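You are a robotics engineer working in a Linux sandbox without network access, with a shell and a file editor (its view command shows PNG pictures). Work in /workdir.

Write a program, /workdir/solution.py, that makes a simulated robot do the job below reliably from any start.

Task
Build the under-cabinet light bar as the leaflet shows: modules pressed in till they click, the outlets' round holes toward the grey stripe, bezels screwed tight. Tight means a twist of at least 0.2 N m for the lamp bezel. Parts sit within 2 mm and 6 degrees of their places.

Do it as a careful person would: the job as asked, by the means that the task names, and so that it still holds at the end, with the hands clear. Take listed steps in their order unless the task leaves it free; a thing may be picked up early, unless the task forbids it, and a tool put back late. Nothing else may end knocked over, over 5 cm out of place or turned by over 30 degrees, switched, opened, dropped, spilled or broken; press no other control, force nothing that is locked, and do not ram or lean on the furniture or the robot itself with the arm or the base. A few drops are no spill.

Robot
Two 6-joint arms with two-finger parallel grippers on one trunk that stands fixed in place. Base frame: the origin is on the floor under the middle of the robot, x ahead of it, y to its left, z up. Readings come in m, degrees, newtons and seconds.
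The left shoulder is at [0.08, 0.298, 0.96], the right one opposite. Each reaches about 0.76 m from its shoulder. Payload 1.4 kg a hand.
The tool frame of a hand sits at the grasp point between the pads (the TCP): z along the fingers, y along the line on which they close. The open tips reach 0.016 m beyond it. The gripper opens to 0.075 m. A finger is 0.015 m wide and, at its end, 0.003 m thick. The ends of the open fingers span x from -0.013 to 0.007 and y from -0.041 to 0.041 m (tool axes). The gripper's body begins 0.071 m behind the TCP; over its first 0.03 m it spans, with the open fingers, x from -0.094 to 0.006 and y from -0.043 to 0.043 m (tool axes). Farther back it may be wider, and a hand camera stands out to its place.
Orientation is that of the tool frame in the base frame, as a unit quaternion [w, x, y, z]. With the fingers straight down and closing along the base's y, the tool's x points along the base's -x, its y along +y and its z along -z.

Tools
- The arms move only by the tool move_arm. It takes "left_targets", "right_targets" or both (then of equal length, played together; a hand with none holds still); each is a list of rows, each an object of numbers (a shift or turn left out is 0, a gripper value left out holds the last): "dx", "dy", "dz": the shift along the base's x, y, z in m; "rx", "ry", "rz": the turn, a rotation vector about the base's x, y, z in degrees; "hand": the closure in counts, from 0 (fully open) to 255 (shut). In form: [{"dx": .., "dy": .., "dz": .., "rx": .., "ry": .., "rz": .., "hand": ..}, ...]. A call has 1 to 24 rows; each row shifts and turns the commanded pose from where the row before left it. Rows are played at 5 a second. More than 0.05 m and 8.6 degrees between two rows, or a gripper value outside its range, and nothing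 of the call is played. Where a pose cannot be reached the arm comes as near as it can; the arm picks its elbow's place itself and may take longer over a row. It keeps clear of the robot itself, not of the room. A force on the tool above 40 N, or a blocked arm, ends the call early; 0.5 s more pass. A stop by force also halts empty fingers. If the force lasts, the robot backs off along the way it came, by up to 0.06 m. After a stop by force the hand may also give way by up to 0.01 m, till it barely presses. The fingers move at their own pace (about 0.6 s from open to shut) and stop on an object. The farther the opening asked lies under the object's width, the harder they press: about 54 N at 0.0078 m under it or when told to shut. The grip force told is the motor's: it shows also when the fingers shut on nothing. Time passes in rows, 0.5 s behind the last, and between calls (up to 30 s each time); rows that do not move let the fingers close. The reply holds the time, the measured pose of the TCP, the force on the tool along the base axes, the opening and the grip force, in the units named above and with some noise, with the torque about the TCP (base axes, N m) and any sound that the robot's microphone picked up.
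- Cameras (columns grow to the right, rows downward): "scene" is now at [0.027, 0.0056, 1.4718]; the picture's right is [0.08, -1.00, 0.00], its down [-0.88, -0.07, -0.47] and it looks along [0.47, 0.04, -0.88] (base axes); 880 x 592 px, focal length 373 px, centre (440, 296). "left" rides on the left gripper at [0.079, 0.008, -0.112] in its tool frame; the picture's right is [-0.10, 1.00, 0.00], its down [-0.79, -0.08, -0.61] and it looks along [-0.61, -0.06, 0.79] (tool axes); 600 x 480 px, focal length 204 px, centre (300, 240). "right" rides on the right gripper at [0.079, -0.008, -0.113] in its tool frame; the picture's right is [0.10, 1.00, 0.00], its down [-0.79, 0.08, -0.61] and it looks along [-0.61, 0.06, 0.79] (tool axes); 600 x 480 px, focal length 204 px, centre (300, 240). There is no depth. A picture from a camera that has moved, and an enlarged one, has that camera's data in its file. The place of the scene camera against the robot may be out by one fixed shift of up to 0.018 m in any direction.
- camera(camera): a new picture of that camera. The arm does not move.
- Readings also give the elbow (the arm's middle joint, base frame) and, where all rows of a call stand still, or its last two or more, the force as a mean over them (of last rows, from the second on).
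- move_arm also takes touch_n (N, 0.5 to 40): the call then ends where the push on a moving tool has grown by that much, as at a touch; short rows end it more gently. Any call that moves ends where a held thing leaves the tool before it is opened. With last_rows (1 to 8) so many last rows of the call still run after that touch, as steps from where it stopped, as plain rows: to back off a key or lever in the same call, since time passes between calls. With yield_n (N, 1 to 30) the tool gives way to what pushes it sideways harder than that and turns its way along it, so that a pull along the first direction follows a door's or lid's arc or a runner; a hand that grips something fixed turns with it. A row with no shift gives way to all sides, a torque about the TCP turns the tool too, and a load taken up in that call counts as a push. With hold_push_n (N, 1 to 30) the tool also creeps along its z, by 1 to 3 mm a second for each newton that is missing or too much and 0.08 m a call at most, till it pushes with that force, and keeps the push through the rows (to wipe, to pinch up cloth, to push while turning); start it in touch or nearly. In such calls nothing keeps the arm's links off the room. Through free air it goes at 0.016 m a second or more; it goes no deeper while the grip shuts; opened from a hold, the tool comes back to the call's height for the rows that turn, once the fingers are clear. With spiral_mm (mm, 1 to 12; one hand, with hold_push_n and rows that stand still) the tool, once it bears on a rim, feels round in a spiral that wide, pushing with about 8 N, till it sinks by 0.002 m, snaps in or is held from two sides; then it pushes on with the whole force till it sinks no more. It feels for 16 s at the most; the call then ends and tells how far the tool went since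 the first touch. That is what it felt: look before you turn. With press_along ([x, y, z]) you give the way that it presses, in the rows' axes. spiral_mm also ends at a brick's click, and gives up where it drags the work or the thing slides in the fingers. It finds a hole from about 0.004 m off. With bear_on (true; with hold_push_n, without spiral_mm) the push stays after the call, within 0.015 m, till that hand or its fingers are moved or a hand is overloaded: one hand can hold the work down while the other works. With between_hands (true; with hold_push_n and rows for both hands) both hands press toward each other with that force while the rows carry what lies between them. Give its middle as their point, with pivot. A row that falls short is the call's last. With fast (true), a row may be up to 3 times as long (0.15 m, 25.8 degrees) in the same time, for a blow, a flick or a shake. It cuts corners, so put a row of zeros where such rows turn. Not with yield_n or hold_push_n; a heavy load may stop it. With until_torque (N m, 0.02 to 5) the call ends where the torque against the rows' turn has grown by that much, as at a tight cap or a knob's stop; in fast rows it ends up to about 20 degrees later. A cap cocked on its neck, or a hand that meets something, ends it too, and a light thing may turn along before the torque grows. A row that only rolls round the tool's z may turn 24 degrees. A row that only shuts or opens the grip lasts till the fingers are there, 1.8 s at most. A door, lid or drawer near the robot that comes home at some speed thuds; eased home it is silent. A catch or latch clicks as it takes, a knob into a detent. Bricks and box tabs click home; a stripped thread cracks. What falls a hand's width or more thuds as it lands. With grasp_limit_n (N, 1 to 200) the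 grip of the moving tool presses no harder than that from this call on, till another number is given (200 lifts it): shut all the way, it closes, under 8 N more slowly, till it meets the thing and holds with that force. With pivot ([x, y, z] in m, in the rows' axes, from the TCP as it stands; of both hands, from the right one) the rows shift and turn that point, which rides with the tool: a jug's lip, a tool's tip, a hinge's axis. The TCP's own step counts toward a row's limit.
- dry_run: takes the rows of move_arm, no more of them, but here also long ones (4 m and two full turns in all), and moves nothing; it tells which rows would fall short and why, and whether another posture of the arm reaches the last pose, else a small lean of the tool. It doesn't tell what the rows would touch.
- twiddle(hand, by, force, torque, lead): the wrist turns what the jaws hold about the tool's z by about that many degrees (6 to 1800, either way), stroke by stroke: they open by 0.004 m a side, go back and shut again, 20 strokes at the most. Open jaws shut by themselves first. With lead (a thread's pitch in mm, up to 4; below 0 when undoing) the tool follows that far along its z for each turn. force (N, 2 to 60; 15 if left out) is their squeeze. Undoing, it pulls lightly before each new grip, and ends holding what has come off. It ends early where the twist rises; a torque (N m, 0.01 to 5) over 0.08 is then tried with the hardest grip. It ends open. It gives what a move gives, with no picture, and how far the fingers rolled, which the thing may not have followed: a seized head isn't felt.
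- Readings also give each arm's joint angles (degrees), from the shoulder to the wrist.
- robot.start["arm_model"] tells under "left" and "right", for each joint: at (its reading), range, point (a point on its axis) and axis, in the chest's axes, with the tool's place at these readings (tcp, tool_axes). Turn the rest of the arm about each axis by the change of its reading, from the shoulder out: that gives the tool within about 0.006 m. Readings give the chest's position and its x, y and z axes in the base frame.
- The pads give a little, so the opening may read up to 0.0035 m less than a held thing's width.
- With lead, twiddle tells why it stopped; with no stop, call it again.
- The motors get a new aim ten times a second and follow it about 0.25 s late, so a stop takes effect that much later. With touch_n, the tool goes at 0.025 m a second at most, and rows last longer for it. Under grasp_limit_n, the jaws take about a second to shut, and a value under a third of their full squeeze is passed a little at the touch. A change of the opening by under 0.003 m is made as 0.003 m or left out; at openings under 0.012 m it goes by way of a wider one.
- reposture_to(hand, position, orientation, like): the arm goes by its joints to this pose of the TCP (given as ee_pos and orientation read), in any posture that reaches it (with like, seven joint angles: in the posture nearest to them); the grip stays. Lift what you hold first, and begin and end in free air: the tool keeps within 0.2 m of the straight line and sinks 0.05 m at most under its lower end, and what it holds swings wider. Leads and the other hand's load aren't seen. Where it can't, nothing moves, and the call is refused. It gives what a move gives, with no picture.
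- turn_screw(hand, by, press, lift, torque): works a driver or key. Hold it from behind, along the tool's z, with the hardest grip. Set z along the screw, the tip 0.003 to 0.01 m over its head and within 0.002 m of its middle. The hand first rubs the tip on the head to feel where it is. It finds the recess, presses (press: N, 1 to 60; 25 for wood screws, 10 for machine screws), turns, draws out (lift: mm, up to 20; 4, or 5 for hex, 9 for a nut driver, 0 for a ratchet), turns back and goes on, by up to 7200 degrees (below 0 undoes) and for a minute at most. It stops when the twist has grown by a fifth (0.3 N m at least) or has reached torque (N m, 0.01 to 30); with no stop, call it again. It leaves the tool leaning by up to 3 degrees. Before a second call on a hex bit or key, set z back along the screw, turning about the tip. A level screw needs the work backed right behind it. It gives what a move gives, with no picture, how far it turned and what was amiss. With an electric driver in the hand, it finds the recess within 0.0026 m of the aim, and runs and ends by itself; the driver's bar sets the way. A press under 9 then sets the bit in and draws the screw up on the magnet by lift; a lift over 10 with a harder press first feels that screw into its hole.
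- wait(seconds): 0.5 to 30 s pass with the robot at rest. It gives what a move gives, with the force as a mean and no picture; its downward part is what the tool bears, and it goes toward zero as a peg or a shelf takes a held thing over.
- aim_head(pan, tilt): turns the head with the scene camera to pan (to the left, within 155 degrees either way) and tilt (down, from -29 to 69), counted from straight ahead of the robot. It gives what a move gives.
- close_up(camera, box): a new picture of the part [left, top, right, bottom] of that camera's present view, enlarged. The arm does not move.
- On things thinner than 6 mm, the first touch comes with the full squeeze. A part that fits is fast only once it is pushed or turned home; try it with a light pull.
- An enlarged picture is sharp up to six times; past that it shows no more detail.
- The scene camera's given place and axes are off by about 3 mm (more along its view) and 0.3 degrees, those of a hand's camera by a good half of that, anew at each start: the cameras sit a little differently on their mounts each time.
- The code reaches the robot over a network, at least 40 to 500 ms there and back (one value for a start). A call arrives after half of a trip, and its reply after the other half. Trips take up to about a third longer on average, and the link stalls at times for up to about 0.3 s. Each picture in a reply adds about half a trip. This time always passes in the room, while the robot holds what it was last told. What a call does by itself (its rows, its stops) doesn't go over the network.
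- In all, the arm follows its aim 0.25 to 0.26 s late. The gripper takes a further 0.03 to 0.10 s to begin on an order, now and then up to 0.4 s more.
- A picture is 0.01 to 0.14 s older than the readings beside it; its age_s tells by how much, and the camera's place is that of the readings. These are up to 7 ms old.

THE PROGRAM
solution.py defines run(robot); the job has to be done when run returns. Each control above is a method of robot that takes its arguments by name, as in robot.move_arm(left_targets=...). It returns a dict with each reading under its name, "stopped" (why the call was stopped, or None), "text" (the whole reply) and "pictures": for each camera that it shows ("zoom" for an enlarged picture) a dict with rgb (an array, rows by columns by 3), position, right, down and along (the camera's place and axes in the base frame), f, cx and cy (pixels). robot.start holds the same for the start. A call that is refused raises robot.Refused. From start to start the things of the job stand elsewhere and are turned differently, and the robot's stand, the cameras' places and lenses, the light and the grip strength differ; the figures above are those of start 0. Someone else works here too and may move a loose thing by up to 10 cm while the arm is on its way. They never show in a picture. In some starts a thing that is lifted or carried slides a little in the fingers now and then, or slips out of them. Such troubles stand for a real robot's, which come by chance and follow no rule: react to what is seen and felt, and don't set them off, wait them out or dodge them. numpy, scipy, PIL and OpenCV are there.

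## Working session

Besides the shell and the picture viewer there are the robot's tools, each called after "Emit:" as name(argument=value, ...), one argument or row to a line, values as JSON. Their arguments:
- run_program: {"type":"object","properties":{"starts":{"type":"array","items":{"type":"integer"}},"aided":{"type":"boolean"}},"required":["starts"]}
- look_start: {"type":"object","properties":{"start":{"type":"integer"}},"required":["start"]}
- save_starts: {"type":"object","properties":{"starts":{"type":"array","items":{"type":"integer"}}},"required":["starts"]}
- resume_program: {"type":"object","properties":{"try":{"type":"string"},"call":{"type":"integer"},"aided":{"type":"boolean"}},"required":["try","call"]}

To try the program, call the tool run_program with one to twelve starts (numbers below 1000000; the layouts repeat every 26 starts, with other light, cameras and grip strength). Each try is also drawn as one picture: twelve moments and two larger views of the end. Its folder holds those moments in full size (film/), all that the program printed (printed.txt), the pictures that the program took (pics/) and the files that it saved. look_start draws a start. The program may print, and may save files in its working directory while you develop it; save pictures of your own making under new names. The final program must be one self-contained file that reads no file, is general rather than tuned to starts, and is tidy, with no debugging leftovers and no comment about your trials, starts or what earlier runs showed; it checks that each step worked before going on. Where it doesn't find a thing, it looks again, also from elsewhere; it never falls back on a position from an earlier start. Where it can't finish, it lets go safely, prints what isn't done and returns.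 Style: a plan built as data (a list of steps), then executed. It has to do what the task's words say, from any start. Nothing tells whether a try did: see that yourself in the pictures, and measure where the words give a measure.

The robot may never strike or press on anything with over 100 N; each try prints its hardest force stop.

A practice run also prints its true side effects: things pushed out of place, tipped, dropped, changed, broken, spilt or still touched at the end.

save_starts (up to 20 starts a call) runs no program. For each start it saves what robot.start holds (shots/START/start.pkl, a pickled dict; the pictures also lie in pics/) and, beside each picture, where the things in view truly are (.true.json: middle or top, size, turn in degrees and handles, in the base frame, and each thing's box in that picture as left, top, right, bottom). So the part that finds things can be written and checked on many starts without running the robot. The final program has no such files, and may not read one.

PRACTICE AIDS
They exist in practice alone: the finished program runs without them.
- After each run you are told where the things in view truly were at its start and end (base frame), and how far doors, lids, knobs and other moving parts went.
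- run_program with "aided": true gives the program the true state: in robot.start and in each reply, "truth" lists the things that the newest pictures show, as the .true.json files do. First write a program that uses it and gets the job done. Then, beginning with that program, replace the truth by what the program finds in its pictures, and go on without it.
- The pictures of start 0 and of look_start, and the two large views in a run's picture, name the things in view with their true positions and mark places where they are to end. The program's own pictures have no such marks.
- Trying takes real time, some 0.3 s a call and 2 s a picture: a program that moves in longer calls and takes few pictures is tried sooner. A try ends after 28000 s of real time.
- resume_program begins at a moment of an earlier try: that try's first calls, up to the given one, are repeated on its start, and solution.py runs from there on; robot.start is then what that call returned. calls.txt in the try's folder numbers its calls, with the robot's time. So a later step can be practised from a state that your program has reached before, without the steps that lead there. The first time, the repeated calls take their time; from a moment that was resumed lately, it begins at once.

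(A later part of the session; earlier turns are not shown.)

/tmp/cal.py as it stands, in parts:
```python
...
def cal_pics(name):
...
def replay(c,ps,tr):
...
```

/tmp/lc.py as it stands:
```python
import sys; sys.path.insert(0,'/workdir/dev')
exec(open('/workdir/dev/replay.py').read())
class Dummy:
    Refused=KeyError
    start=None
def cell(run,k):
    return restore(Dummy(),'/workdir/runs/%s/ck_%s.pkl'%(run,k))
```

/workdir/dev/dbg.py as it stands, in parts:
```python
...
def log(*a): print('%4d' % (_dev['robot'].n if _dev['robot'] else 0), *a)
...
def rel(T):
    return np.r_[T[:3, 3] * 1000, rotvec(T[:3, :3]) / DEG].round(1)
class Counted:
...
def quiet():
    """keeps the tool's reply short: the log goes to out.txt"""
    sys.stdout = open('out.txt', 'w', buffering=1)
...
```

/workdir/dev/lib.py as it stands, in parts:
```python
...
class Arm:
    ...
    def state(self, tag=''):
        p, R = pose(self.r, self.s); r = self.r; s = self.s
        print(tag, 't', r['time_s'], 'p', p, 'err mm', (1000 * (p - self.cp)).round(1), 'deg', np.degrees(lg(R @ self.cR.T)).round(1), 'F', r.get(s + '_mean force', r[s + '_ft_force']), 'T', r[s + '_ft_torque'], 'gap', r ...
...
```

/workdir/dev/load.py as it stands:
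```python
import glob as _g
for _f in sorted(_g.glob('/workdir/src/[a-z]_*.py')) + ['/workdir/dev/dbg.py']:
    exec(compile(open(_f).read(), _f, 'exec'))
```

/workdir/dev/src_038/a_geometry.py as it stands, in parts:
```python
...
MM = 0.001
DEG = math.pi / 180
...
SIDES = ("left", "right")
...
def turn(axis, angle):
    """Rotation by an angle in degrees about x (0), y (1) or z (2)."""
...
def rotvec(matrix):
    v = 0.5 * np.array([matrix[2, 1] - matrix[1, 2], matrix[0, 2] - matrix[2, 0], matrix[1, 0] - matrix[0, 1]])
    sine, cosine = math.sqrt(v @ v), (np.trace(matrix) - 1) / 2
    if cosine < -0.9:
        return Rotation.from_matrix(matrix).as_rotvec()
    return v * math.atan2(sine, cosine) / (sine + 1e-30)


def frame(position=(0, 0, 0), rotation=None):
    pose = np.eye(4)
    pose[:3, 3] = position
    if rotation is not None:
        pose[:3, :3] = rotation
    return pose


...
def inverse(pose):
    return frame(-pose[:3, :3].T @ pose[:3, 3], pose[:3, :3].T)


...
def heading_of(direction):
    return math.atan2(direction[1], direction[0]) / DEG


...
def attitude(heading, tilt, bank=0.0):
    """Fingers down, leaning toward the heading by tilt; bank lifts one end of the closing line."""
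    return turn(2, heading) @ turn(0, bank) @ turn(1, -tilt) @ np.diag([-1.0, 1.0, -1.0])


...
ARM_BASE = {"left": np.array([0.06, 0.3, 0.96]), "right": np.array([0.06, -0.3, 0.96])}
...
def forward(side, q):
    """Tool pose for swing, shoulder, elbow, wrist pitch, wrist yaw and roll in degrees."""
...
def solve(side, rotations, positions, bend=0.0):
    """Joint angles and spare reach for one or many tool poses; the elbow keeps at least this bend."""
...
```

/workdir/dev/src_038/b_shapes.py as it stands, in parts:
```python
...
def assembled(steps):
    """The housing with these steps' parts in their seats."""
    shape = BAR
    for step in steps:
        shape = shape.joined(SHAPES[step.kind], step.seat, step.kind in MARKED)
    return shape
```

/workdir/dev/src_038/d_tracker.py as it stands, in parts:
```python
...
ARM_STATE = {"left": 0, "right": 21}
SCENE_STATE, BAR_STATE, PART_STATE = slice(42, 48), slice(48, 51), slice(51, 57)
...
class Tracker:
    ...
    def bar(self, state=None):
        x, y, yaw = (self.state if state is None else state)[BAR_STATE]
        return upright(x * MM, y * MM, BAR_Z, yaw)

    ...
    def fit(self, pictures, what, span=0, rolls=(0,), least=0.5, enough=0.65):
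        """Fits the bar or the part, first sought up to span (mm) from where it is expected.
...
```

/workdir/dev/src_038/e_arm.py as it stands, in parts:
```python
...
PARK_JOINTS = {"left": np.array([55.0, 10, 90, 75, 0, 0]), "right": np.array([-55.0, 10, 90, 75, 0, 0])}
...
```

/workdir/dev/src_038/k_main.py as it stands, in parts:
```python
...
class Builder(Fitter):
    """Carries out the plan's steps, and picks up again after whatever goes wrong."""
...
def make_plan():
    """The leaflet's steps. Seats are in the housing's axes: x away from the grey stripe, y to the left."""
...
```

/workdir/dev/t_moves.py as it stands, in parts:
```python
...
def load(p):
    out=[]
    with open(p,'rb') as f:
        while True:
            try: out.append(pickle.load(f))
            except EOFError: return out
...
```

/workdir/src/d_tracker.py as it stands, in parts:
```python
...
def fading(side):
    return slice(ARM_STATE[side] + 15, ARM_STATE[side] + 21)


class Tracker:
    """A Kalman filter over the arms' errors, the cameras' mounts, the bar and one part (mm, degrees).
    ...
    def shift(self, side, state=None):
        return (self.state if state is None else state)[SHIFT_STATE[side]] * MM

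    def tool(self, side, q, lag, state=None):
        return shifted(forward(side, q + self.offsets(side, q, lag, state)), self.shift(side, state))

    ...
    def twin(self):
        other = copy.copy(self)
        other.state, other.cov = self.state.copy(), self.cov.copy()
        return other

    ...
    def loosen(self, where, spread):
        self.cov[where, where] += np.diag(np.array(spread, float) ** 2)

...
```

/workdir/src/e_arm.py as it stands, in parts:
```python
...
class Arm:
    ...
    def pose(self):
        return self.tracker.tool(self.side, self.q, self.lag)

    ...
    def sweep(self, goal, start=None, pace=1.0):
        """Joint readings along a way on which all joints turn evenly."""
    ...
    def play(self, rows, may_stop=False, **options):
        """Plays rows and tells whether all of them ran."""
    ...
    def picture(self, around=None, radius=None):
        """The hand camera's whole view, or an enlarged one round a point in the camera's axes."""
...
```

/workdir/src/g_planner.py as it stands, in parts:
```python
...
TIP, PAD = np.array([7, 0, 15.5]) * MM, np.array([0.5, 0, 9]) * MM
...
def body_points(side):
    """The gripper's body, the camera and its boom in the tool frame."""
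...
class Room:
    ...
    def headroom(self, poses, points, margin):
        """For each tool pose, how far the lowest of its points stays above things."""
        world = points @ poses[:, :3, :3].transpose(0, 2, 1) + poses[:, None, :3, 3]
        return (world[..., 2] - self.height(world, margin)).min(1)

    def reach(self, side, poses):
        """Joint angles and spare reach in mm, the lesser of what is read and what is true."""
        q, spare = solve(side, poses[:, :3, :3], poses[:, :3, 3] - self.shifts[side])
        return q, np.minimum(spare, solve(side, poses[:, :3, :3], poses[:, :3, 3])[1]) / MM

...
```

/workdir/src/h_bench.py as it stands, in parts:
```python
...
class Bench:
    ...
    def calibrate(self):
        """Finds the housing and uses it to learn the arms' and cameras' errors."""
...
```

```bash
cd /workdir; sed -n 1,200p src/b_shapes.py
```

```text
# ---------------------------------------------------------------- shapes (given in mm)

class Shape:
    """Edges for matching against pictures and convex solids for hiding them.

    The origin is the middle of the underside. Polarity +1 means brighter on the left of an
    edge's direction as seen from the camera, -1 darker, 0 not known.
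    """

    def __init__(self):
        self.samples = np.zeros((0, 12))
        self.cones = []
        self.solids = []
        self.openings = []
        self.hulls = []
        self.rest = np.eye(4)

    @property
    def corners(self):
        return np.vstack(self.hulls)

    @property
    def middle(self):
        return (self.corners.min(0) + self.corners.max(0)) / 2

    def _add(self, points, tangents, polarity, out=(0, 0, 0), fillet=0.0, weight=1.0):
        block = np.zeros((len(points), 12))
        block[:, :3], block[:, 3:6], block[:, 6:9] = points * MM, tangents, out
        block[:, 9:] = polarity, fillet * MM, weight
        self.samples = np.vstack([self.samples, block])

    def line(self, a, b, polarity=0, step=1.5, trim=1.0, **more):
        a, b = np.array(a, float), np.array(b, float)
        length = norm(b - a)
        along = np.linspace(trim, length - trim, max(2, int(length / step)))
        self._add(a + along[:, None] * unit(b - a), unit(b - a), polarity, **more)

    def rectangle(self, x, y, z, half_x, half_y, polarity=0, rise=1, **more):
        corners = [(x - half_x, y - half_y, z), (x + half_x, y - half_y, z),
                   (x + half_x, y + half_y, z), (x - half_x, y + half_y, z)]
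        for k, side in enumerate([(0, -1), (1, 0), (0, 1), (-1, 0)]):
            self.line(corners[k], corners[(k + 1) % 4], polarity, out=unit(np.array([*side, rise])), **more)

    def circle(self, radius, z, polarity=0, y=0.0, rise=1, **more):
        angles = np.linspace(0, 2 * np.pi, int(radius * 3.5) + 8, endpoint=False)
        radial = np.c_[np.cos(angles), np.sin(angles), 0 * angles]
        self._add(radial * radius + (0, y, z), np.cross((0, 0, 1), radial), polarity,
                  out=unit(radial + (0, 0, rise)), **more)

    def solid(self, corners):
        corners = np.array(corners, float) * MM
        self.solids.append(np.unique(ConvexHull(corners).equations.round(7), axis=0))
        self.hulls.append(corners)

    def joined(self, other, place, marked=False):
        """This shape with another one fixed to it, whose edges count only if they are marked."""
        whole, own, added = Shape(), self.samples, other.samples[marked & (other.samples[:, 11] >= 1)][::2]
        if other.cones:
            own = own[other.depth(apply(inverse(place), own[:, :3])) < -1.2 * MM]
        added[:, :3], added[:, 11] = apply(place, added[:, :3]), 1
        added[:, 3:9] = (added[:, 3:9].reshape(-1, 2, 3) @ place[:3, :3].T).reshape(-1, 6)
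        whole.samples = np.vstack([own, added])
        whole.solids, whole.hulls = list(self.solids), list(self.hulls)
        for corners in other.hulls:
            whole.solid(apply(place, corners) / MM)
        whole.samples = whole.samples[whole.depth(whole.samples[:, :3]) < 1.2 * MM]
        return whole

    def depth(self, points):
        """How deep points lie within the solids; below 0 outside."""
        return np.max([-(points @ planes[:, :3].T + planes[:, 3]).max(-1) for planes in self.solids], 0)

    def box(self, x, y, z):
        self.solid(list(itertools.product(x, y, z)))

    def block(self, half_x, half_y, low, high, fillet=0.0, top=1.0, bottom=1.0):
        """A box with its edges; top and bottom weigh the level ones."""
        self.box((-half_x, half_x), (-half_y, half_y), (low, high))
        trim = 1.0 + fillet
        if top:
            self.rectangle(0, 0, high, half_x, half_y, fillet=fillet, trim=trim, weight=top)
        if bottom:
            self.rectangle(0, 0, low, half_x, half_y, rise=-1, fillet=fillet, trim=trim, weight=bottom)
        for i, j in itertools.product((-1, 1), repeat=2):
            self.line((i * half_x, j * half_y, low), (i * half_x, j * half_y, high),
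                      out=unit(np.array([i, j, 0])), fillet=fillet, trim=trim)

    def cone(self, low_radius, low, high_radius, high, y=0.0, outline=True):
        angles = np.arange(24) * np.pi / 12
        self.solid([(r * math.cos(a), y + r * math.sin(a), z)
                    for r, z in ((low_radius, low), (high_radius, high)) for a in angles])
        if outline:
            self.cones.append(np.array([low_radius, low, high_radius, high]) * MM)

    def edges(self, eye):
        """Points, directions, polarities and weights of the edges that show from a point."""
        s = self.samples
        points, tangents, out, fillet = s[:, :3], s[:, 3:6], s[:, 6:9], s[:, 10:11]
        grazing = unit(np.cross(tangents, points - eye))
        facing = (grazing * out).sum(1, keepdims=True)
        outline = abs(facing) > math.sqrt(0.5)
        points = points + fillet * (np.where(outline, grazing * np.sign(facing), out) - math.sqrt(2) * out)
        found = [np.c_[points, tangents, s[:, 9], s[:, 11] * np.where(outline | (fillet < 1 * MM), 1, 0.15)[:, 0]]]
        for low_radius, low, high_radius, high in self.cones:
            slope = (high_radius - low_radius) / (high - low)
            cosine = (low_radius + slope * (eye[2] - low)) / (math.hypot(eye[0], eye[1]) + 1e-9)
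            for sign in (-1, 1) if abs(cosine) < 0.95 else ():
                angle = math.atan2(eye[1], eye[0]) + sign * math.acos(cosine)
                radial = np.array([math.cos(angle), math.sin(angle), 0])
                a, b = radial * low_radius + (0, 0, low), radial * high_radius + (0, 0, high)
                steps = np.linspace(0.12, 0.88, max(2, int((high - low) / (1.5 * MM))))[:, None]
                found.append(np.c_[a + steps * (b - a), 0 * steps + unit(b - a), 0 * steps, 0 * steps + 1])
        found = np.vstack(found)
        points = found[:, :3]
        within, shut_in = np.zeros((2, len(points)), bool)
        for radius, z in np.reshape(self.openings, (-1, 2)) * MM:
            below = (np.hypot(points[:, 0], points[:, 1]) < radius + 1e-4) & (points[:, 2] < z - 1e-4)
            below &= points[:, 2] > 1e-4
            way_out = points + (eye - points) * (z - points[:, 2:]) / np.maximum(eye[2] - points[:, 2:], 1e-6)
            within |= below
            shut_in |= below & (np.hypot(way_out[:, 0], way_out[:, 1]) > radius - 0.5 * MM)
        return found[~np.where(within, shut_in, self.hides(points, eye, -0.75 * MM))]

    def hides(self, points, eye, margin):
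        hidden = np.zeros(len(points), bool)
        for planes in self.solids:
            height = points @ planes[:, :3].T + planes[:, 3] - margin
            climb = (eye - points) @ planes[:, :3].T
            cross = -height / np.where(abs(climb) < 1e-12, 1e-12, climb)
            enter = np.where(climb <= -1e-12, cross, 0).max(1).clip(0)
            hidden |= enter < np.where(climb > -1e-12, cross, 1).min(1).clip(None, 1)
        return hidden


class Fallen(Shape):
    """A part as it lies after a fall: the origin is under the pinch, x points to the side that comes up next."""

    def __init__(self, own, up, next_up, pinch):
        super().__init__()
        across = unit(np.cross(up, next_up))
        axes = unit(np.array([np.cross(across, up), across, up]))
        rest = frame(-axes @ pinch * MM, axes)
        self.own, self.rest = own, raised(rest, -apply(rest, own.corners)[:, 2].min())
        self.pinch = max(apply(self.rest, np.array(pinch) * MM)[2], 12 * MM)
        for corners in own.hulls:
            self.solid(apply(self.rest, corners) / MM)

    def edges(self, eye):
        edges = self.own.edges(apply(inverse(self.rest), eye))
        edges[:, :3], edges[:, 3:6] = apply(self.rest, edges[:, :3]), edges[:, 3:6] @ self.rest[:3, :3].T
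        return edges


SOCKETS = (172, 0, -172)
POCKETS = (110, 62, -62, -110)
BAR_END = 215


def bar_shape():
    """The housing; its origin is the middle of its top."""
    shape = Shape()
    shape.box((-40, 40), (-BAR_END, BAR_END), (-32, 0))
    shape.rectangle(0, 0, 0, 40, BAR_END, 1, step=2.5)
    for y in POCKETS:
        shape.rectangle(0, y, 0, 17.5, 14.5, -1)
    for y in SOCKETS:
        shape.circle(20, 5.8, -1, y=y)
        shape.cone(24, 0, 23.5, 5.8, y=y, outline=False)
    return shape


def module_shape(kind):
    shape = Shape()
    shape.block(17.2, 14.2, 1.4, 21.2, top=0)
    shape.block(21.05, 17.5, 21.2, 32.05, fillet=1.5)
    if kind == "switch":
        shape.box((-13, 13), (-8.9, 8.9), (32, 35))
        shape.rectangle(0, 0, 35, 13, 8.9, weight=0.3)
    if kind == "usb":
        for x in (-6.8, 6.8):
            shape.rectangle(x, 0, 32.05, 2.4, 6.85, weight=0.2)
    return shape


def cover_shape():
    """The slot opens toward -y."""
    shape = Shape()
    shape.block(40.05, 7.75, 0.2, 29.9, fillet=0.65, bottom=0)
    shape.line((-40, 7.75, 0.2), (40, 7.75, 0.2))
    for x in (-1, 1):
        shape.line((40 * x, -7.75, 0.2), (40 * x, 7.75, 0.2))
        shape.line((40 * x, -7.75, 0.2), (12.75 * x, -7.75, 0.2))
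    shape.samples[abs(shape.samples[:, 4]) > 0.5, 11] = 3
    return shape


def lamp_shape():
    shape = Shape()
    shape.cone(19.4, 0, 19.4, 15.6)
    shape.cone(8.5, 15.6, 7.2, 20.6)
```

```bash
cd /workdir; ls runs/038_start62/fits | grep survey | head; grep -n "drag\|drawn\|touch\|gather" runs/038_start62/out.txt | head -40; for r in 034_start10 036_start36; do grep -n "drag\|drawn\|touch \|gather\|choose bezel" runs/$r/out.txt | head; done
```

```text
0030_survey.jpg
0087_survey.jpg
0373_survey.jpg
0531_survey.jpg
0554_survey.jpg
0584_survey.jpg
0616_survey.jpg
0638_survey.jpg
0660_survey.jpg
0692_survey.jpg
282: 458 gather bezel [694.  -24.2] 10.209159061395 1005.5072422419992
293: 480 gather bezel [692.3  67.9] 2.492247806375215 18.050055454568657
304: 504 gather bezel [786.1 174.9] 1007.0000029823657 1007.0000029823657
305: 504 drag left -1.5 [792.6 171.5 784.2  74.   75.8  26.9] [-34.5   5.9  -0. ]
312: 517   touch [ 0.4  0.3 -2.8]
313: 518   drawn [-32.9   3.7  -3.8]
316: 531 gather bezel [792.5 169.5] 1007.0000006444546 1007.0000006444546
317: 531 drag left -0.3 [788.1 166.9 784.5  73.9  78.9  29.5] [-34.5   6.1  -0. ]
323: 540   touch [ 0.3  2.3 -3.1]
324: 541   drawn [-37.3   7.3 -10.9]
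327: 554 gather bezel [794.2 189.9] 1007.0001297215689 1007.0001297215689
334: 561 gather bezel [792.  190.8] 1007.0001400982416 1007.0001400982416
335: 561 drag left -0.8 [787.8 188.6 784.9  76.2  79.   29.4] [-34.6   5.2  -0. ]
340: 570   touch [-0.7  0.5 -5. ]
341: 571   drawn [-38.7  -0.3 -10.1]
344: 584 gather bezel [797.9 142.4] 1007.0000514983149 1007.0000514983149
351: 591 gather bezel [794.6 142.9] 1007.0000664053672 1007.0000664053672
352: 591 drag left 3.9 [790.1 141.6 784.3  75.4  74.2  25.3] [-27.9  21.1  -0. ]
359: 602   touch [ 1.7  2.7 -5.3]
360: 603   drawn [-28.9  16.1  -4.8]
363: 616 gather bezel [794.2 142.5] 1007.0000664938359 1007.0000664938359
364: 616 drag left 3.8 [789.7 141.1 784.2  75.4  74.1  25.2] [-27.9  21.1  -0. ]
369: 624   touch [ 0.3  3.4 -4.5]
370: 625   drawn [-28.5  18.3  -5.2]
373: 638 gather bezel [792.9 143.8] 1007.0000828464983 1007.0000828464983
374: 638 drag left 3.4 [788.3 142.5 784.2  75.4  74.2  25.3] [-27.9  21.1  -0. ]
379: 646   touch [-0.1  2.6 -4.2]
380: 647   drawn [-28.2  15.1  -4.6]
383: 660 gather bezel [808.8 150.6] 1007.0000618934546 1007.0000618934546
390: 667 gather bezel [805.4 151.8] 1007.0000808731336 1007.0000808731336
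391: 667 drag left 3.2 [789.9 152.6 784.2  74.9  74.8  25.8] [-34.3   6.8  -0. ]
397: 678   touch [-0.   2.9 -2.4]
398: 679   drawn [-45.8  12.6 -27. ]
884:1464 drag left 2010.0 [831.1 174.7 814.4  12.6 155.5  -2.7] [-19.7   3.2  -0. ]
891:1475 drag left 2010.0 [831.1 174.7 814.4  12.6 155.5  -2.7] [-19.7   3.2  -0. ]
898:1483 drag left 2009.5 [831.1 174.7 814.4  12.6 155.5  -2.7] [-28.9  19.7  -0. ]
905:1491 drag left 2010.0 [831.1 174.7 814.4  12.6 155.5  -2.7] [-19.7   3.2  -0. ]
912:1499 drag left 2009.5 [831.1 174.7 814.4  12.6 155.5  -2.7] [-28.9  19.7  -0. ]
919:1507 drag left 2010.0 [831.1 174.7 814.4  12.6 155.5  -2.7] [-19.7   3.2  -0. ]
926:1515 drag left 2009.5 [831.1 174.7 814.4  12.6 155.5  -2.7] [-28.9  19.7  -0. ]
330: 526 gather bezel [693.7 -22.5] 10.982397849245128 1005.5073987600155
341: 549 gather bezel [692.3 -25.2] 7.319880560660218 1005.5072285121178
352: 572 gather bezel [692.3 -26.2] 6.65821252009899 1005.5071487119304
362: 594 gather bezel [692.3 -26.6] 6.606334795554384 1005.5071202605108
373: 617 gather bezel [692.3 -26.5] 6.6089740008458815 1005.5071214380557
384: 640 gather bezel [692.3 -26.5] 6.608515947831762 1005.500509702541
395: 663 gather bezel [692.3 -26.5] 6.609745666541592 1005.5005099014153
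406: 686 gather bezel [692.3 -26.5] 6.610517321104595 1005.5005100001864
417: 709 gather bezel [692.3 -26.5] 6.611293867420013 1005.5005100659508
277: 450 gather bezel [695.3 -22.2] 18.14989602907436 1005.500581015861
284: 458 gather bezel [693.5 -25.5] 8.570453856502223 1005.5071297785128
295: 479 gather bezel [692.6  69.9] 2.460364815383454 17.673319509559114
302: 489 gather bezel [691.   66.4] 1.5203612952559027 17.65855547841008
313: 509 gather bezel [787.4 176.5] 1007.0000080012423 1007.0000080012423
319: 521 gather bezel [786.3 172.8] 1007.0000002715711 1007.0000002715711
325: 529 gather bezel [786.  172.8] 1007.0000002535166 1007.0000002535166
331: 537 gather bezel [786.  172.9] 1007.0000002666123 1007.0000002666123
337: 545 gather bezel [786.  172.9] 1007.0000002752072 1007.0000002752072
343: 553 gather bezel [786.  172.9] 1007.0000002810062 1007.0000002810062
```

```bash
cd /workdir; sed -n 200,354p src/b_shapes.py; python dev/sheet.py /tmp/s.png 600 runs/038_start62/fits/0030_survey.jpg shots/10/pics/000_scene.png
```

```text
    shape.cone(8.5, 15.6, 7.2, 20.6)
    shape.circle(19.4, 15.6)
    shape.circle(19.4, 0.5, weight=0.5)
    shape.circle(19.4, 11.6, weight=0.3)
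    shape.circle(19.4, 8.35, weight=0.3)
    shape.circle(8.5, 15.6, weight=0.3)
    shape.circle(7.2, 20.6, weight=0.5)
    return shape


def reflector_shape():
    shape = Shape()
    shape.cone(19.25, 0, 19.25, 10.9)
    shape.circle(19.25, 10.9)
    shape.circle(19.25, 0.8, weight=0.3)
    shape.circle(16.3, 10.9)
    shape.circle(16.3, 6.4, weight=0.7)
    shape.circle(9.1, 3.4)
    shape.circle(9.1, 0.8, weight=0.5)
    shape.openings = [(16.3, 10.9), (9.1, 3.4)]
    return shape


def lens_shape():
    shape = Shape()
    shape.cone(19.3, 4, 19.3, 10.05)
    shape.circle(19.3, 10.05)
    shape.circle(19.3, 4)
    return shape


def bezel_shape():
    shape = Shape()
    shape.cone(28, 0, 28.7, 30)
    shape.cone(28.5, 30, 28, 37.3, outline=False)
    shape.circle(26.3, 39)
    shape.circle(15.8, 39, -1)
    shape.circle(28, 0.1, weight=0.5)
    return shape


def stacks_shape():
    """The space to keep out of, round the loosely stacked lamp parts."""
    shape = Shape()
    for y in SOCKETS:
        shape.cone(38, 0, 38, 48, y=y)
    return shape


def leaflet_shape():
    """A board that leans back from its foot."""
    shape = Shape()
    shape.line((0, -207, 0), (0, 207, 0))
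    for y in (-207, 207):
        shape.line((0, y, 0), (38, y, 60), step=1)
    for x in range(0, 160, 4):
        shape.box((x - 2, 200), (-209, 209), (0, 1.65 * x + 9))
    return shape


def hand_shape(gap):
    """Fingers and gripper body in the tool frame."""
    shape = Shape()
    half = gap / MM / 2
    for side in (-1, 1):
        tip = [(x, side * (half + y), 15.5) for x in (-6, 7.2) for y in (0.3, 2.8)]
        knee = [(x, side * (half + y), -12) for x in (-26, 7.6) for y in (0.3, 8)]
        root = [(x, side * (half + y), -60) for x in (-60, 8.5) for y in (2, 29)]
        shape.solid(tip + knee)
        shape.solid(knee + root)
    shape.box((-94, 9), (-70, 70), (-101, -68))
    return shape


BAR, STACKS, LEAFLET = bar_shape(), stacks_shape(), leaflet_shape()
SHAPES = {"outlet": module_shape("outlet"), "usb": module_shape("usb"), "switch": module_shape("switch"),
          "cover": cover_shape(), "lamp": lamp_shape(), "reflector": reflector_shape(), "lens": lens_shape(),
          "bezel": bezel_shape()}
MODULES = ("outlet", "usb", "switch")
ROUND = ("lamp", "reflector", "lens", "bezel")
LOOSE = ("reflector", "lens")
MARKED = ("cover", "usb", "switch", "bezel")


def cut_slot(shape):
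    shape.solids, shape.hulls = [], []
    shape.box((-40, 40), (1.6, 7.75), (0.2, 29.9))
    shape.box((-40, 40), (-7.75, 7.75), (24.6, 29.9))
    shape.line((-12.9, -7.75, 24.6), (12.9, -7.75, 24.6))
    for side in (-1, 1):
        shape.box((20.9 * side, 40 * side), (-7.75, 7.75), (0.2, 29.9))
        shape.box((12.9 * side, 40 * side), (-7.75, -3.8), (0.2, 29.9))
        rim = [(x * side, y, 0.2) for x, y in ((12.9, -7.75), (12.9, -3.8), (20.9, -3.8), (20.9, 1.6), (0, 1.6))]
        for a, b in zip([(12.9 * side, -7.75, 24.6), *rim], rim):
            shape.line(a, b, step=0.8, trim=0.7)


def whole_shape(kind):
    """A part's shape with what tells its underside from its top."""
    shape = copy.deepcopy(SHAPES[kind])
    shape.samples[:, 11] = np.minimum(shape.samples[:, 11], 1)
    if kind == "cover":
        cut_slot(shape)
    if kind in MODULES:
        shape.block(15.8, 12.7, 0, 1.4, top=0, bottom=0.3)
    if kind == "lens":
        shape.cone(15.9, 0, 15.9, 4)
        shape.cone(19.3, 10.05, 4, 12, outline=False)
    if kind == "bezel":
        shape.cone(28, 37.3, 26.3, 39, outline=False)
    for radius in {"lamp": (3.4,), "reflector": (10.1, 19.3), "lens": (15.9,), "bezel": (25.3, 28.1)}.get(kind, ()):
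        shape.circle(radius, 0, rise=-1, weight=0.5)
    return shape


WHOLE = {kind: whole_shape(kind) for kind in SHAPES}

# A fallen part is turned by an angle, and so tips into the next way to lie, till it is upright.
Fall = collections.namedtuple("Fall", "kind then angle")
FALLS = {}


def add_fall(kind, way, up, pinch, then=None, angle=78):
    form, then = f"{kind} {way}", f"{kind} {then}" if then else kind
    FALLS[form], SHAPES[form] = Fall(kind, then, angle), Fallen(WHOLE[kind], up, SHAPES[then].rest[2, :3], pinch)


def add_falls():
    for kind in MODULES:
        add_fall(kind, "on its side", (0, 0.988, 0.156), (0, 0, 21))
        add_fall(kind, "on end", (0.985, 0, 0.174), (0, 0, 21))
        add_fall(kind, "upside down", (0, 0, -1), (0, 0, 19), "on its side")
    for kind, low, high in (("lamp", 4, 14), ("reflector", 0, 13), ("lens", 0, 13), ("bezel", 18, 24)):
        add_fall(kind, "on its side", (1, 0, 0), (0, 0, high))
        add_fall(kind, "upside down", (0, 0, -1), (0, 0, low), "on its side", 90 if kind in LOOSE else 84)
    add_fall("lamp", "leaning", (0.375, 0, -0.927), (0, 0, 4), "on its side", 66)
    add_fall("cover", "on end", (1, 0, 0), (24, 0, 17), angle=80)
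    add_fall("cover", "on its other end", (-1, 0, 0), (-24, 0, 17), angle=80)
    for way, up in (("on its back", (0, -1, 0)), ("on its face", (0, 1, 0)), ("upside down", (0, 0, -1))):
        add_fall("cover", way, up, (24, 0, 15), "on end", 90)


add_falls()


def height_of(form):
    return SHAPES[form].corners[:, 2].max()


def assembled(steps):
    """The housing with these steps' parts in their seats."""
    shape = BAR
    for step in steps:
        shape = shape.joined(SHAPES[step.kind], step.seat, step.kind in MARKED)
    return shape
```

View /tmp/s.png

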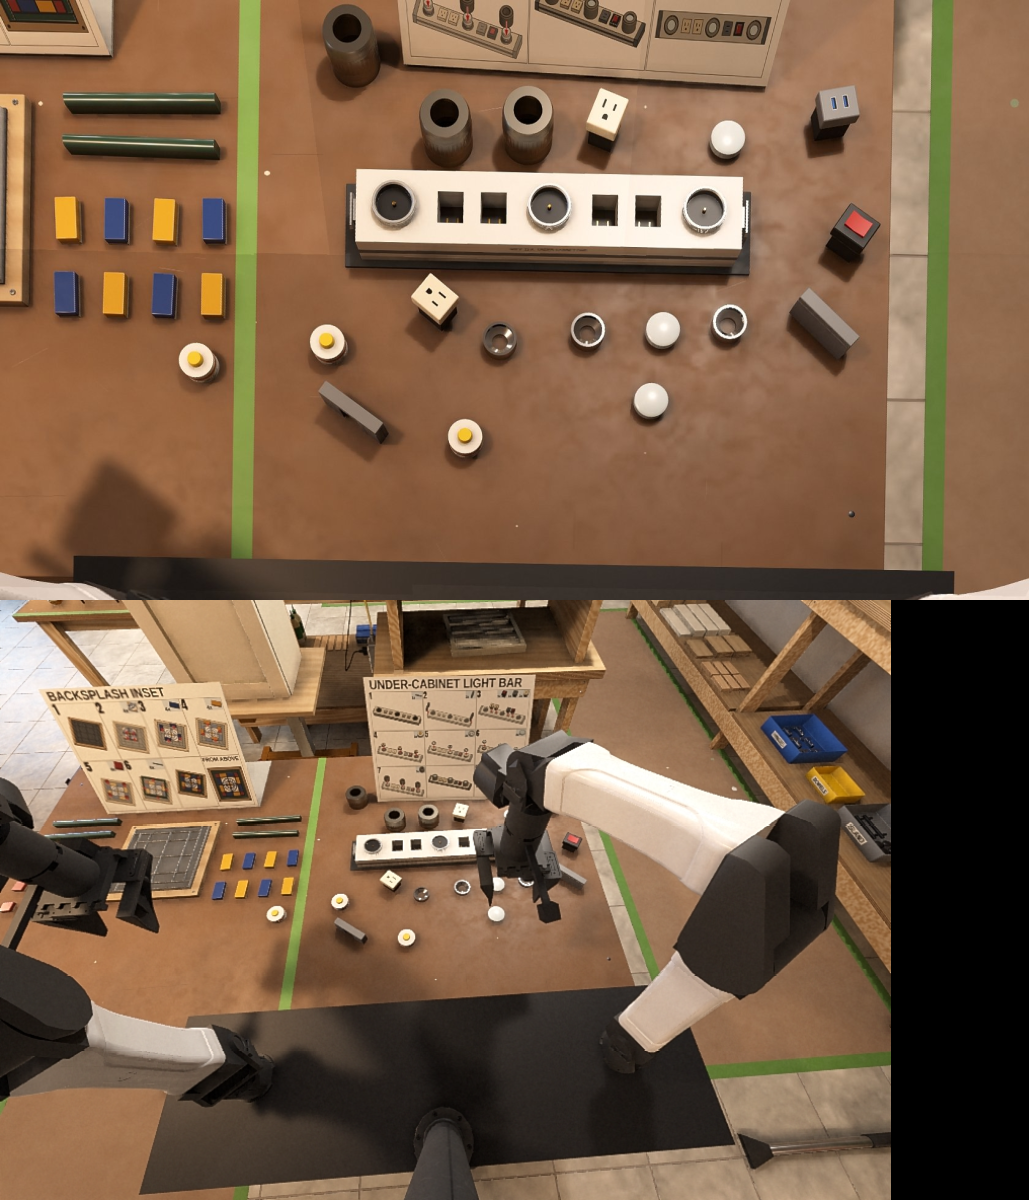

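```bash
cd /workdir; cat > /tmp/t_far.py <<'E'
exec(open('/tmp/cal.py').read())
name='038_start62'
c,ps=cal_pics(name); old=c.tracker.bar()
tr=Tracker(); replay(c,ps,tr); M=tr.bar()@inverse(old)
print(tr.state[BAR_STATE],tr.shift('left')*1000)
for p in c.parts: p.pose=M@p.pose
c.leaflet=M@c.leaflet; c.tracker=tr
for a in c.arms.values(): a.tracker=tr
c.clutter=c.clutter*0
far=max((p for p in c.parts if p.kind=='bezel'),key=lambda p:p.pose[0,3]); print(rel(far.pose))
tr.built=assembled(c.plan[:6])
room=c.room(without=far)
pickle.dump((tr.state,tr.cov,M),open('/tmp/far10.pkl','wb'))
for short in (0,5,10,15):
  for h in (30,34):
    for tilt in (48,54,57,60,63,66,70):
        best=[]
        for heading in range(-45,20,5):
          for bank in (-15,-10,0,10,15):
            R=attitude(heading,tilt,bank); P=frame(far.pose[:3,3]+turn(2,heading)@(-short*MM,0,h*MM)-R@TIP,R)[None]
            q,sp=room.reach('left',P); hr=room.headroom(P,body_points('left'),6)[0]*1000
            if hr>2: best.append((round(sp[0],1),heading,bank,round(hr)))
        print(short,h,tilt,max(best,default=None),max([b for b in best if b[2]==0],default=None))
E
python /tmp/t_far.py
```

```text
[575.9 -30.2  -0.1] [-26.9   0.1  -3.4]
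[767.5 195.8 740.    0.    0.    0.9]
0 30 48 (np.float64(-40.6), -30, 15, 47) (np.float64(-50.2), -10, 0, 49)
0 30 54 (np.float64(-21.6), -25, 15, 32) (np.float64(-28.8), -10, 0, 33)
0 30 57 (np.float64(-13.0), -25, 15, 23) (np.float64(-19.0), -10, 0, 24)
0 30 60 (np.float64(-5.0), -20, 15, 14) (np.float64(-9.9), -10, 0, 15)
0 30 63 (np.float64(2.6), -20, 15, 6) (np.float64(-1.6), -10, 0, 6)
0 30 66 None None
0 30 70 None None
0 34 48 (np.float64(-40.7), -30, 15, 51) (np.float64(-50.4), -10, 0, 53)
0 34 54 (np.float64(-21.6), -25, 15, 36) (np.float64(-28.8), -10, 0, 37)
0 34 57 (np.float64(-12.9), -25, 15, 27) (np.float64(-19.0), -10, 0, 28)
0 34 60 (np.float64(-4.8), -20, 15, 18) (np.float64(-9.8), -10, 0, 19)
0 34 63 (np.float64(2.8), -20, 15, 10) (np.float64(-1.4), -10, 0, 10)
0 34 66 None None
0 34 70 None None
5 30 48 (np.float64(-35.9), 10, -15, 10) (np.float64(-45.2), -10, 0, 49)
5 30 54 (np.float64(-16.9), -25, 15, 32) (np.float64(-23.8), -10, 0, 33)
5 30 57 (np.float64(-8.2), -25, 15, 23) (np.float64(-14.0), -10, 0, 24)
5 30 60 (np.float64(-0.1), -20, 15, 14) (np.float64(-4.9), -10, 0, 15)
5 30 63 (np.float64(7.5), -20, 15, 6) (np.float64(3.4), -10, 0, 6)
5 30 66 None None
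5 30 70 None None
5 34 48 (np.float64(-36.0), 10, -15, 14) (np.float64(-45.4), -10, 0, 53)
5 34 54 (np.float64(-16.9), -25, 15, 36) (np.float64(-23.8), -10, 0, 37)
5 34 57 (np.float64(-8.1), -25, 15, 27) (np.float64(-14.0), -10, 0, 28)
5 34 60 (np.float64(0.1), -20, 15, 18) (np.float64(-4.8), -10, 0, 19)
5 34 63 (np.float64(7.7), -20, 15, 10) (np.float64(3.6), -10, 0, 10)
5 34 66 None None
5 34 70 None None
10 30 48 (np.float64(-31.2), 10, -15, 10) (np.float64(-40.2), -10, 0, 49)
10 30 54 (np.float64(-12.1), -25, 15, 32) (np.float64(-18.8), -10, 0, 33)
10 30 57 (np.float64(-3.4), -25, 15, 23) (np.float64(-9.0), -10, 0, 24)
10 30 60 (np.float64(4.8), -20, 15, 14) (np.float64(0.1), -10, 0, 15)
10 30 63 (np.float64(12.4), -20, 15, 6) (np.float64(8.4), -10, 0, 6)
10 30 66 None None
10 30 70 None None
10 34 48 (np.float64(-31.3), 10, -15, 14) (np.float64(-40.4), -10, 0, 53)
10 34 54 (np.float64(-12.1), -25, 15, 36) (np.float64(-18.8), -10, 0, 37)
10 34 57 (np.float64(-3.4), -20, 15, 27) (np.float64(-9.0), -10, 0, 28)
10 34 60 (np.float64(5.0), -20, 15, 18) (np.float64(0.2), -10, 0, 19)
10 34 63 (np.float64(12.6), -20, 15, 10) (np.float64(8.6), -10, 0, 10)
10 34 66 None None
10 34 70 None None
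15 30 48 (np.float64(-26.4), 10, -15, 10) (np.float64(-35.2), -10, 0, 49)
15 30 54 (np.float64(-7.3), -25, 15, 32) (np.float64(-13.8), -10, 0, 33)
15 30 57 (np.float64(1.4), -20, 15, 23) (np.float64(-4.0), -10, 0, 24)
15 30 60 (np.float64(9.7), -20, 15, 14) (np.float64(5.1), -10, 0, 15)
15 30 63 (np.float64(17.3), -20, 15, 6) (np.float64(13.4), -10, 0, 6)
15 30 66 None None
15 30 70 None None
15 34 48 (np.float64(-26.5), 10, -15, 14) (np.float64(-35.4), -10, 0, 53)
15 34 54 (np.float64(-7.3), -25, 15, 36) (np.float64(-13.8), -10, 0, 37)
15 34 57 (np.float64(1.5), -20, 15, 27) (np.float64(-4.0), -10, 0, 28)
15 34 60 (np.float64(9.9), -20, 15, 18) (np.float64(5.2), -10, 0, 19)
15 34 63 (np.float64(17.5), -20, 15, 10) (np.float64(13.6), -10, 0, 10)
15 34 66 None None
15 34 70 None None
```

```bash
cd /workdir; cat dev/t_plan.py; python - <<'E'
import json,glob,numpy as np
rows=[]
for k in range(13):
    fs=glob.glob('/workdir/shots/%d/pics/*scene*.true.json'%k)
    if not fs: continue
    t=json.load(open(fs[0]))
    t=t if isinstance(t,list) else t.get('things',t)
    for o in t:
        c=np.array(o['centre']); d=min(np.hypot(c[0]-.08,c[1]-s*.298) for s in (1,-1))
        rows.append((round(d,3),k,o['name'],c.round(3).tolist()))
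for r in sorted(rows,reverse=True)[:30]: print(r)
E
```

```text
exec(open('/workdir/dev/load.py').read())
import sys
PLAN = make_plan()
rooms = pickle.load(open('/workdir/dev/rooms.pkl', 'rb')); rng = np.random.default_rng(int(sys.argv[1]))
for s, (bar, P, cl, leaf) in enumerate(rooms):
    t = time.time(); cl = cl.astype(np.float32); parts = [Part(k, p) for k, p in P]; built = BAR; msg = []
    if int(sys.argv[1]):
        for p in parts: p.pose = p.pose @ upright(0, 0, 0, rng.uniform(0, 360))
    for step in PLAN:
        def room(but): return Room(cl, [(built, bar), (LEAFLET, leaf)] + [(SHAPES[o.kind], o.pose) for o in parts if o is not but])
        for hop in range(4):
            opts = []
            for p in parts:
                if p.kind == step.kind:
                    r = room(p); on = onward_costs(r, step, p.form, bar); g = choose_grasp(r, p.kind, p.pose, on); opts.append((g.cost - 6 * p.pose[1, 3], id(p), p, g, r, on))
            _, _, p, g, r, on = min(opts)
            if g.cost >= NOWHERE: msg.append('%s:FAIL r%.0f' % (p.kind, 1000 * min(norm(p.pose[:2, 3] - ARM_BASE[a][:2]) for a in SIDES))); break
            sk = skew_of(p.kind, g.heading); gp = grasp_pose(p.kind, g.heading - sk, g.tilt)
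            mc = mount_costs(r, g.side, step, bar, np.array([upright(0, 0, 0, a) @ gp for a in np.arange(SYMMETRY[p.kind]) * 360 / SYMMETRY[p.kind]])).min()
            tag = '%s%s%d' % (p.kind[:3], g.side[0].upper(), g.tilt) + ('[s%d b%d]' % (sk, g.bank) if sk or g.bank else '') + ('(%.0f)' % g.cost if g.cost > 11 else '')
            if mc < detour_cost(p.kind, on) + (g.tilt / 30) ** 2 + 0.01 and not (sk or g.bank): msg.append(tag + ('m%.0f' % mc if mc > 4 else '')); break
            c, place = choose_spot(r, bar, g.side, p.kind, inverse(gp), on, 0); msg.append(tag + '>' + ('%.0f' % c if c > 6 else ''))
            if place is None: break
            p.pose = place
        parts.remove(p); built = built.joined(SHAPES[step.kind], step.seat)
    print(s, '%.0fs' % (time.time() - t), *msg)
(np.float64(0.692), 10, 'lamp bezel', [0.764, 0.196, 0.759])
(np.float64(0.691), 5, 'frosted lens', [0.768, -0.358, 0.746])
(np.float64(0.69), 8, 'lamp bezel', [0.77, 0.321, 0.759])
(np.float64(0.678), 12, 'frosted lens', [0.702, -0.027, 0.746])
(np.float64(0.667), 10, 'lamp bezel', [0.679, -0.004, 0.759])
(np.float64(0.666), 7, 'lamp bezel', [0.686, -0.021, 0.759])
(np.float64(0.663), 5, 'lamp bezel', [0.731, 0.17, 0.759])
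(np.float64(0.655), 8, 'lamp bezel', [0.687, -0.052, 0.759])
(np.float64(0.652), 11, 'end cover', [0.732, -0.317, 0.755])
(np.float64(0.646), 9, 'lamp bezel', [0.67, 0.034, 0.759])
(np.float64(0.641), 10, 'outlet module', [0.687, -0.093, 0.756])
(np.float64(0.64), 9, 'outlet module', [0.678, -0.07, 0.756])
(np.float64(0.639), 12, 'lamp bezel', [0.688, 0.103, 0.759])
(np.float64(0.632), 9, 'lamp bezel', [0.71, 0.353, 0.759])
(np.float64(0.631), 12, 'end cover', [0.701, -0.187, 0.755])
(np.float64(0.631), 7, 'lamp bezel', [0.701, 0.186, 0.759])
(np.float64(0.63), 10, 'lamp bezel', [0.674, 0.088, 0.759])
(np.float64(0.626), 9, 'outlet module', [0.689, -0.154, 0.756])
(np.float64(0.626), 3, 'end cover', [0.674, -0.1, 0.755])
(np.float64(0.624), 7, 'end cover', [0.704, 0.297, 0.755])
(np.float64(0.62), 6, 'outlet module', [0.628, -0.009, 0.756])
(np.float64(0.617), 12, 'lamp bezel', [0.697, 0.281, 0.759])
(np.float64(0.617), 11, 'outlet module', [0.639, 0.037, 0.756])
(np.float64(0.616), 8, 'end cover', [0.686, -0.187, 0.755])
(np.float64(0.616), 6, 'end cover', [0.662, -0.097, 0.755])
(np.float64(0.616), 2, 'lamp bezel', [0.629, 0.018, 0.759])
(np.float64(0.614), 7, 'outlet module', [0.694, -0.31, 0.756])
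(np.float64(0.614), 0, 'lamp bezel', [0.645, 0.058, 0.759])
(np.float64(0.613), 12, 'frosted lens', [0.666, -0.117, 0.746])
(np.float64(0.611), 4, 'lamp bezel', [0.627, -0.025, 0.759])
```

```bash
cd /workdir; cat dev/build.py; cat > /tmp/body.py <<'E'
quiet(); c = Builder(Counted(robot), make_plan()); c.calibrate(); tr = c.tracker
for side in SIDES:
    arm = c.arms[side]; log('SIDE', side, tr.shift(side) * 1000, tr.state[ARM_STATE[side]:][:9])
    swing = heading_of(tr.bar()[:3, 3] + (0, 0.06 if side == 'left' else -0.06, 0) - ARM_BASE[side])
    for e in (45, 30, 24, 20, 17, 14, 11, 8, 5, 2, 8, 14, 20, 30):
        s = 73 - e / 2
        goal = np.array([swing, s, e, 165 - s - e, 0, 0])
        arm.play(arm.rows(arm.sweep(goal)) + [{}] * 4, may_stop=True)
        pr = tr.twin(); pr.loosen(fading(side), [1, 1.5, 3, 1.5, 1, 1]); pr.loosen(SHIFT_STATE[side], [4, 4, 4])
        share = pr.fit([arm.picture()], 'bar', 12, least=0.4)
        a, b = arm.pose(), pr.tool(side, arm.q, arm.lag)
        log('e', e, 'q', arm.q, 'aim', arm.aim, 'rep', arm.reply[side + '_joint angles'][3] - 13.8, 'share %.2f' % share, 'pos', a[:3, 3] * 1000, 'err', (b - a)[:3, 3] * 1000, rotvec(b[:3, :3] @ a[:3, :3].T) / DEG, 'true spare %.1f' % (1000 * solve(side, b[:3, :3], b[:3, 3])[1]))
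    arm.play(arm.rows(arm.sweep(PARK_JOINTS[side])) + [{}] * 2, may_stop=True)
E
python - <<'E'
exec(open('/workdir/dev/load.py').read())
for e in (45,20,2):
    s=73-e/2; print(forward('left',np.array([-25,s,e,165-s-e,0,0]))[:3,3])
E
```

```text
"""python dev/build.py [out]  -> final file;  python dev/build.py --dev 'body of run' -> self-contained file with logs"""
import glob,re,sys
dev='--dev' in sys.argv
out=[]
for f in sorted(glob.glob('/workdir/src/[a-z]_*.py')):
    out.append(''.join(l for l in open(f) if dev or not l.rstrip().endswith('#D')).strip('\n'))
s='\n\n\n'.join(out)+'\n'
if dev:
    body=sys.argv[2] if len(sys.argv)>2 else 'full(robot)'
    s+='\n\n'+open('/workdir/dev/dbg.py').read()+'\n\ndef run(robot):\n'+''.join('    '+l+'\n' for l in body.split('\n'))
else:
    bad=re.findall(r'.*(?<![.\w])(?:log|rel|shown|keep|moves|ckpt|stash)\(.*',s); assert not bad, bad
compile(s,'solution.py','exec')
open(sys.argv[1] if len(sys.argv)>1 and not dev else '/workdir/solution.py','w').write(s); print(len(s.split('\n')),'lines')
[0.5 0.1 0.9]
[0.5 0.1 0.9]
[0.5 0.1 0.9]
```

```bash
cd /workdir; python dev/build.py --dev "$(cat /tmp/body.py)"
```

```text
2813 lines
```

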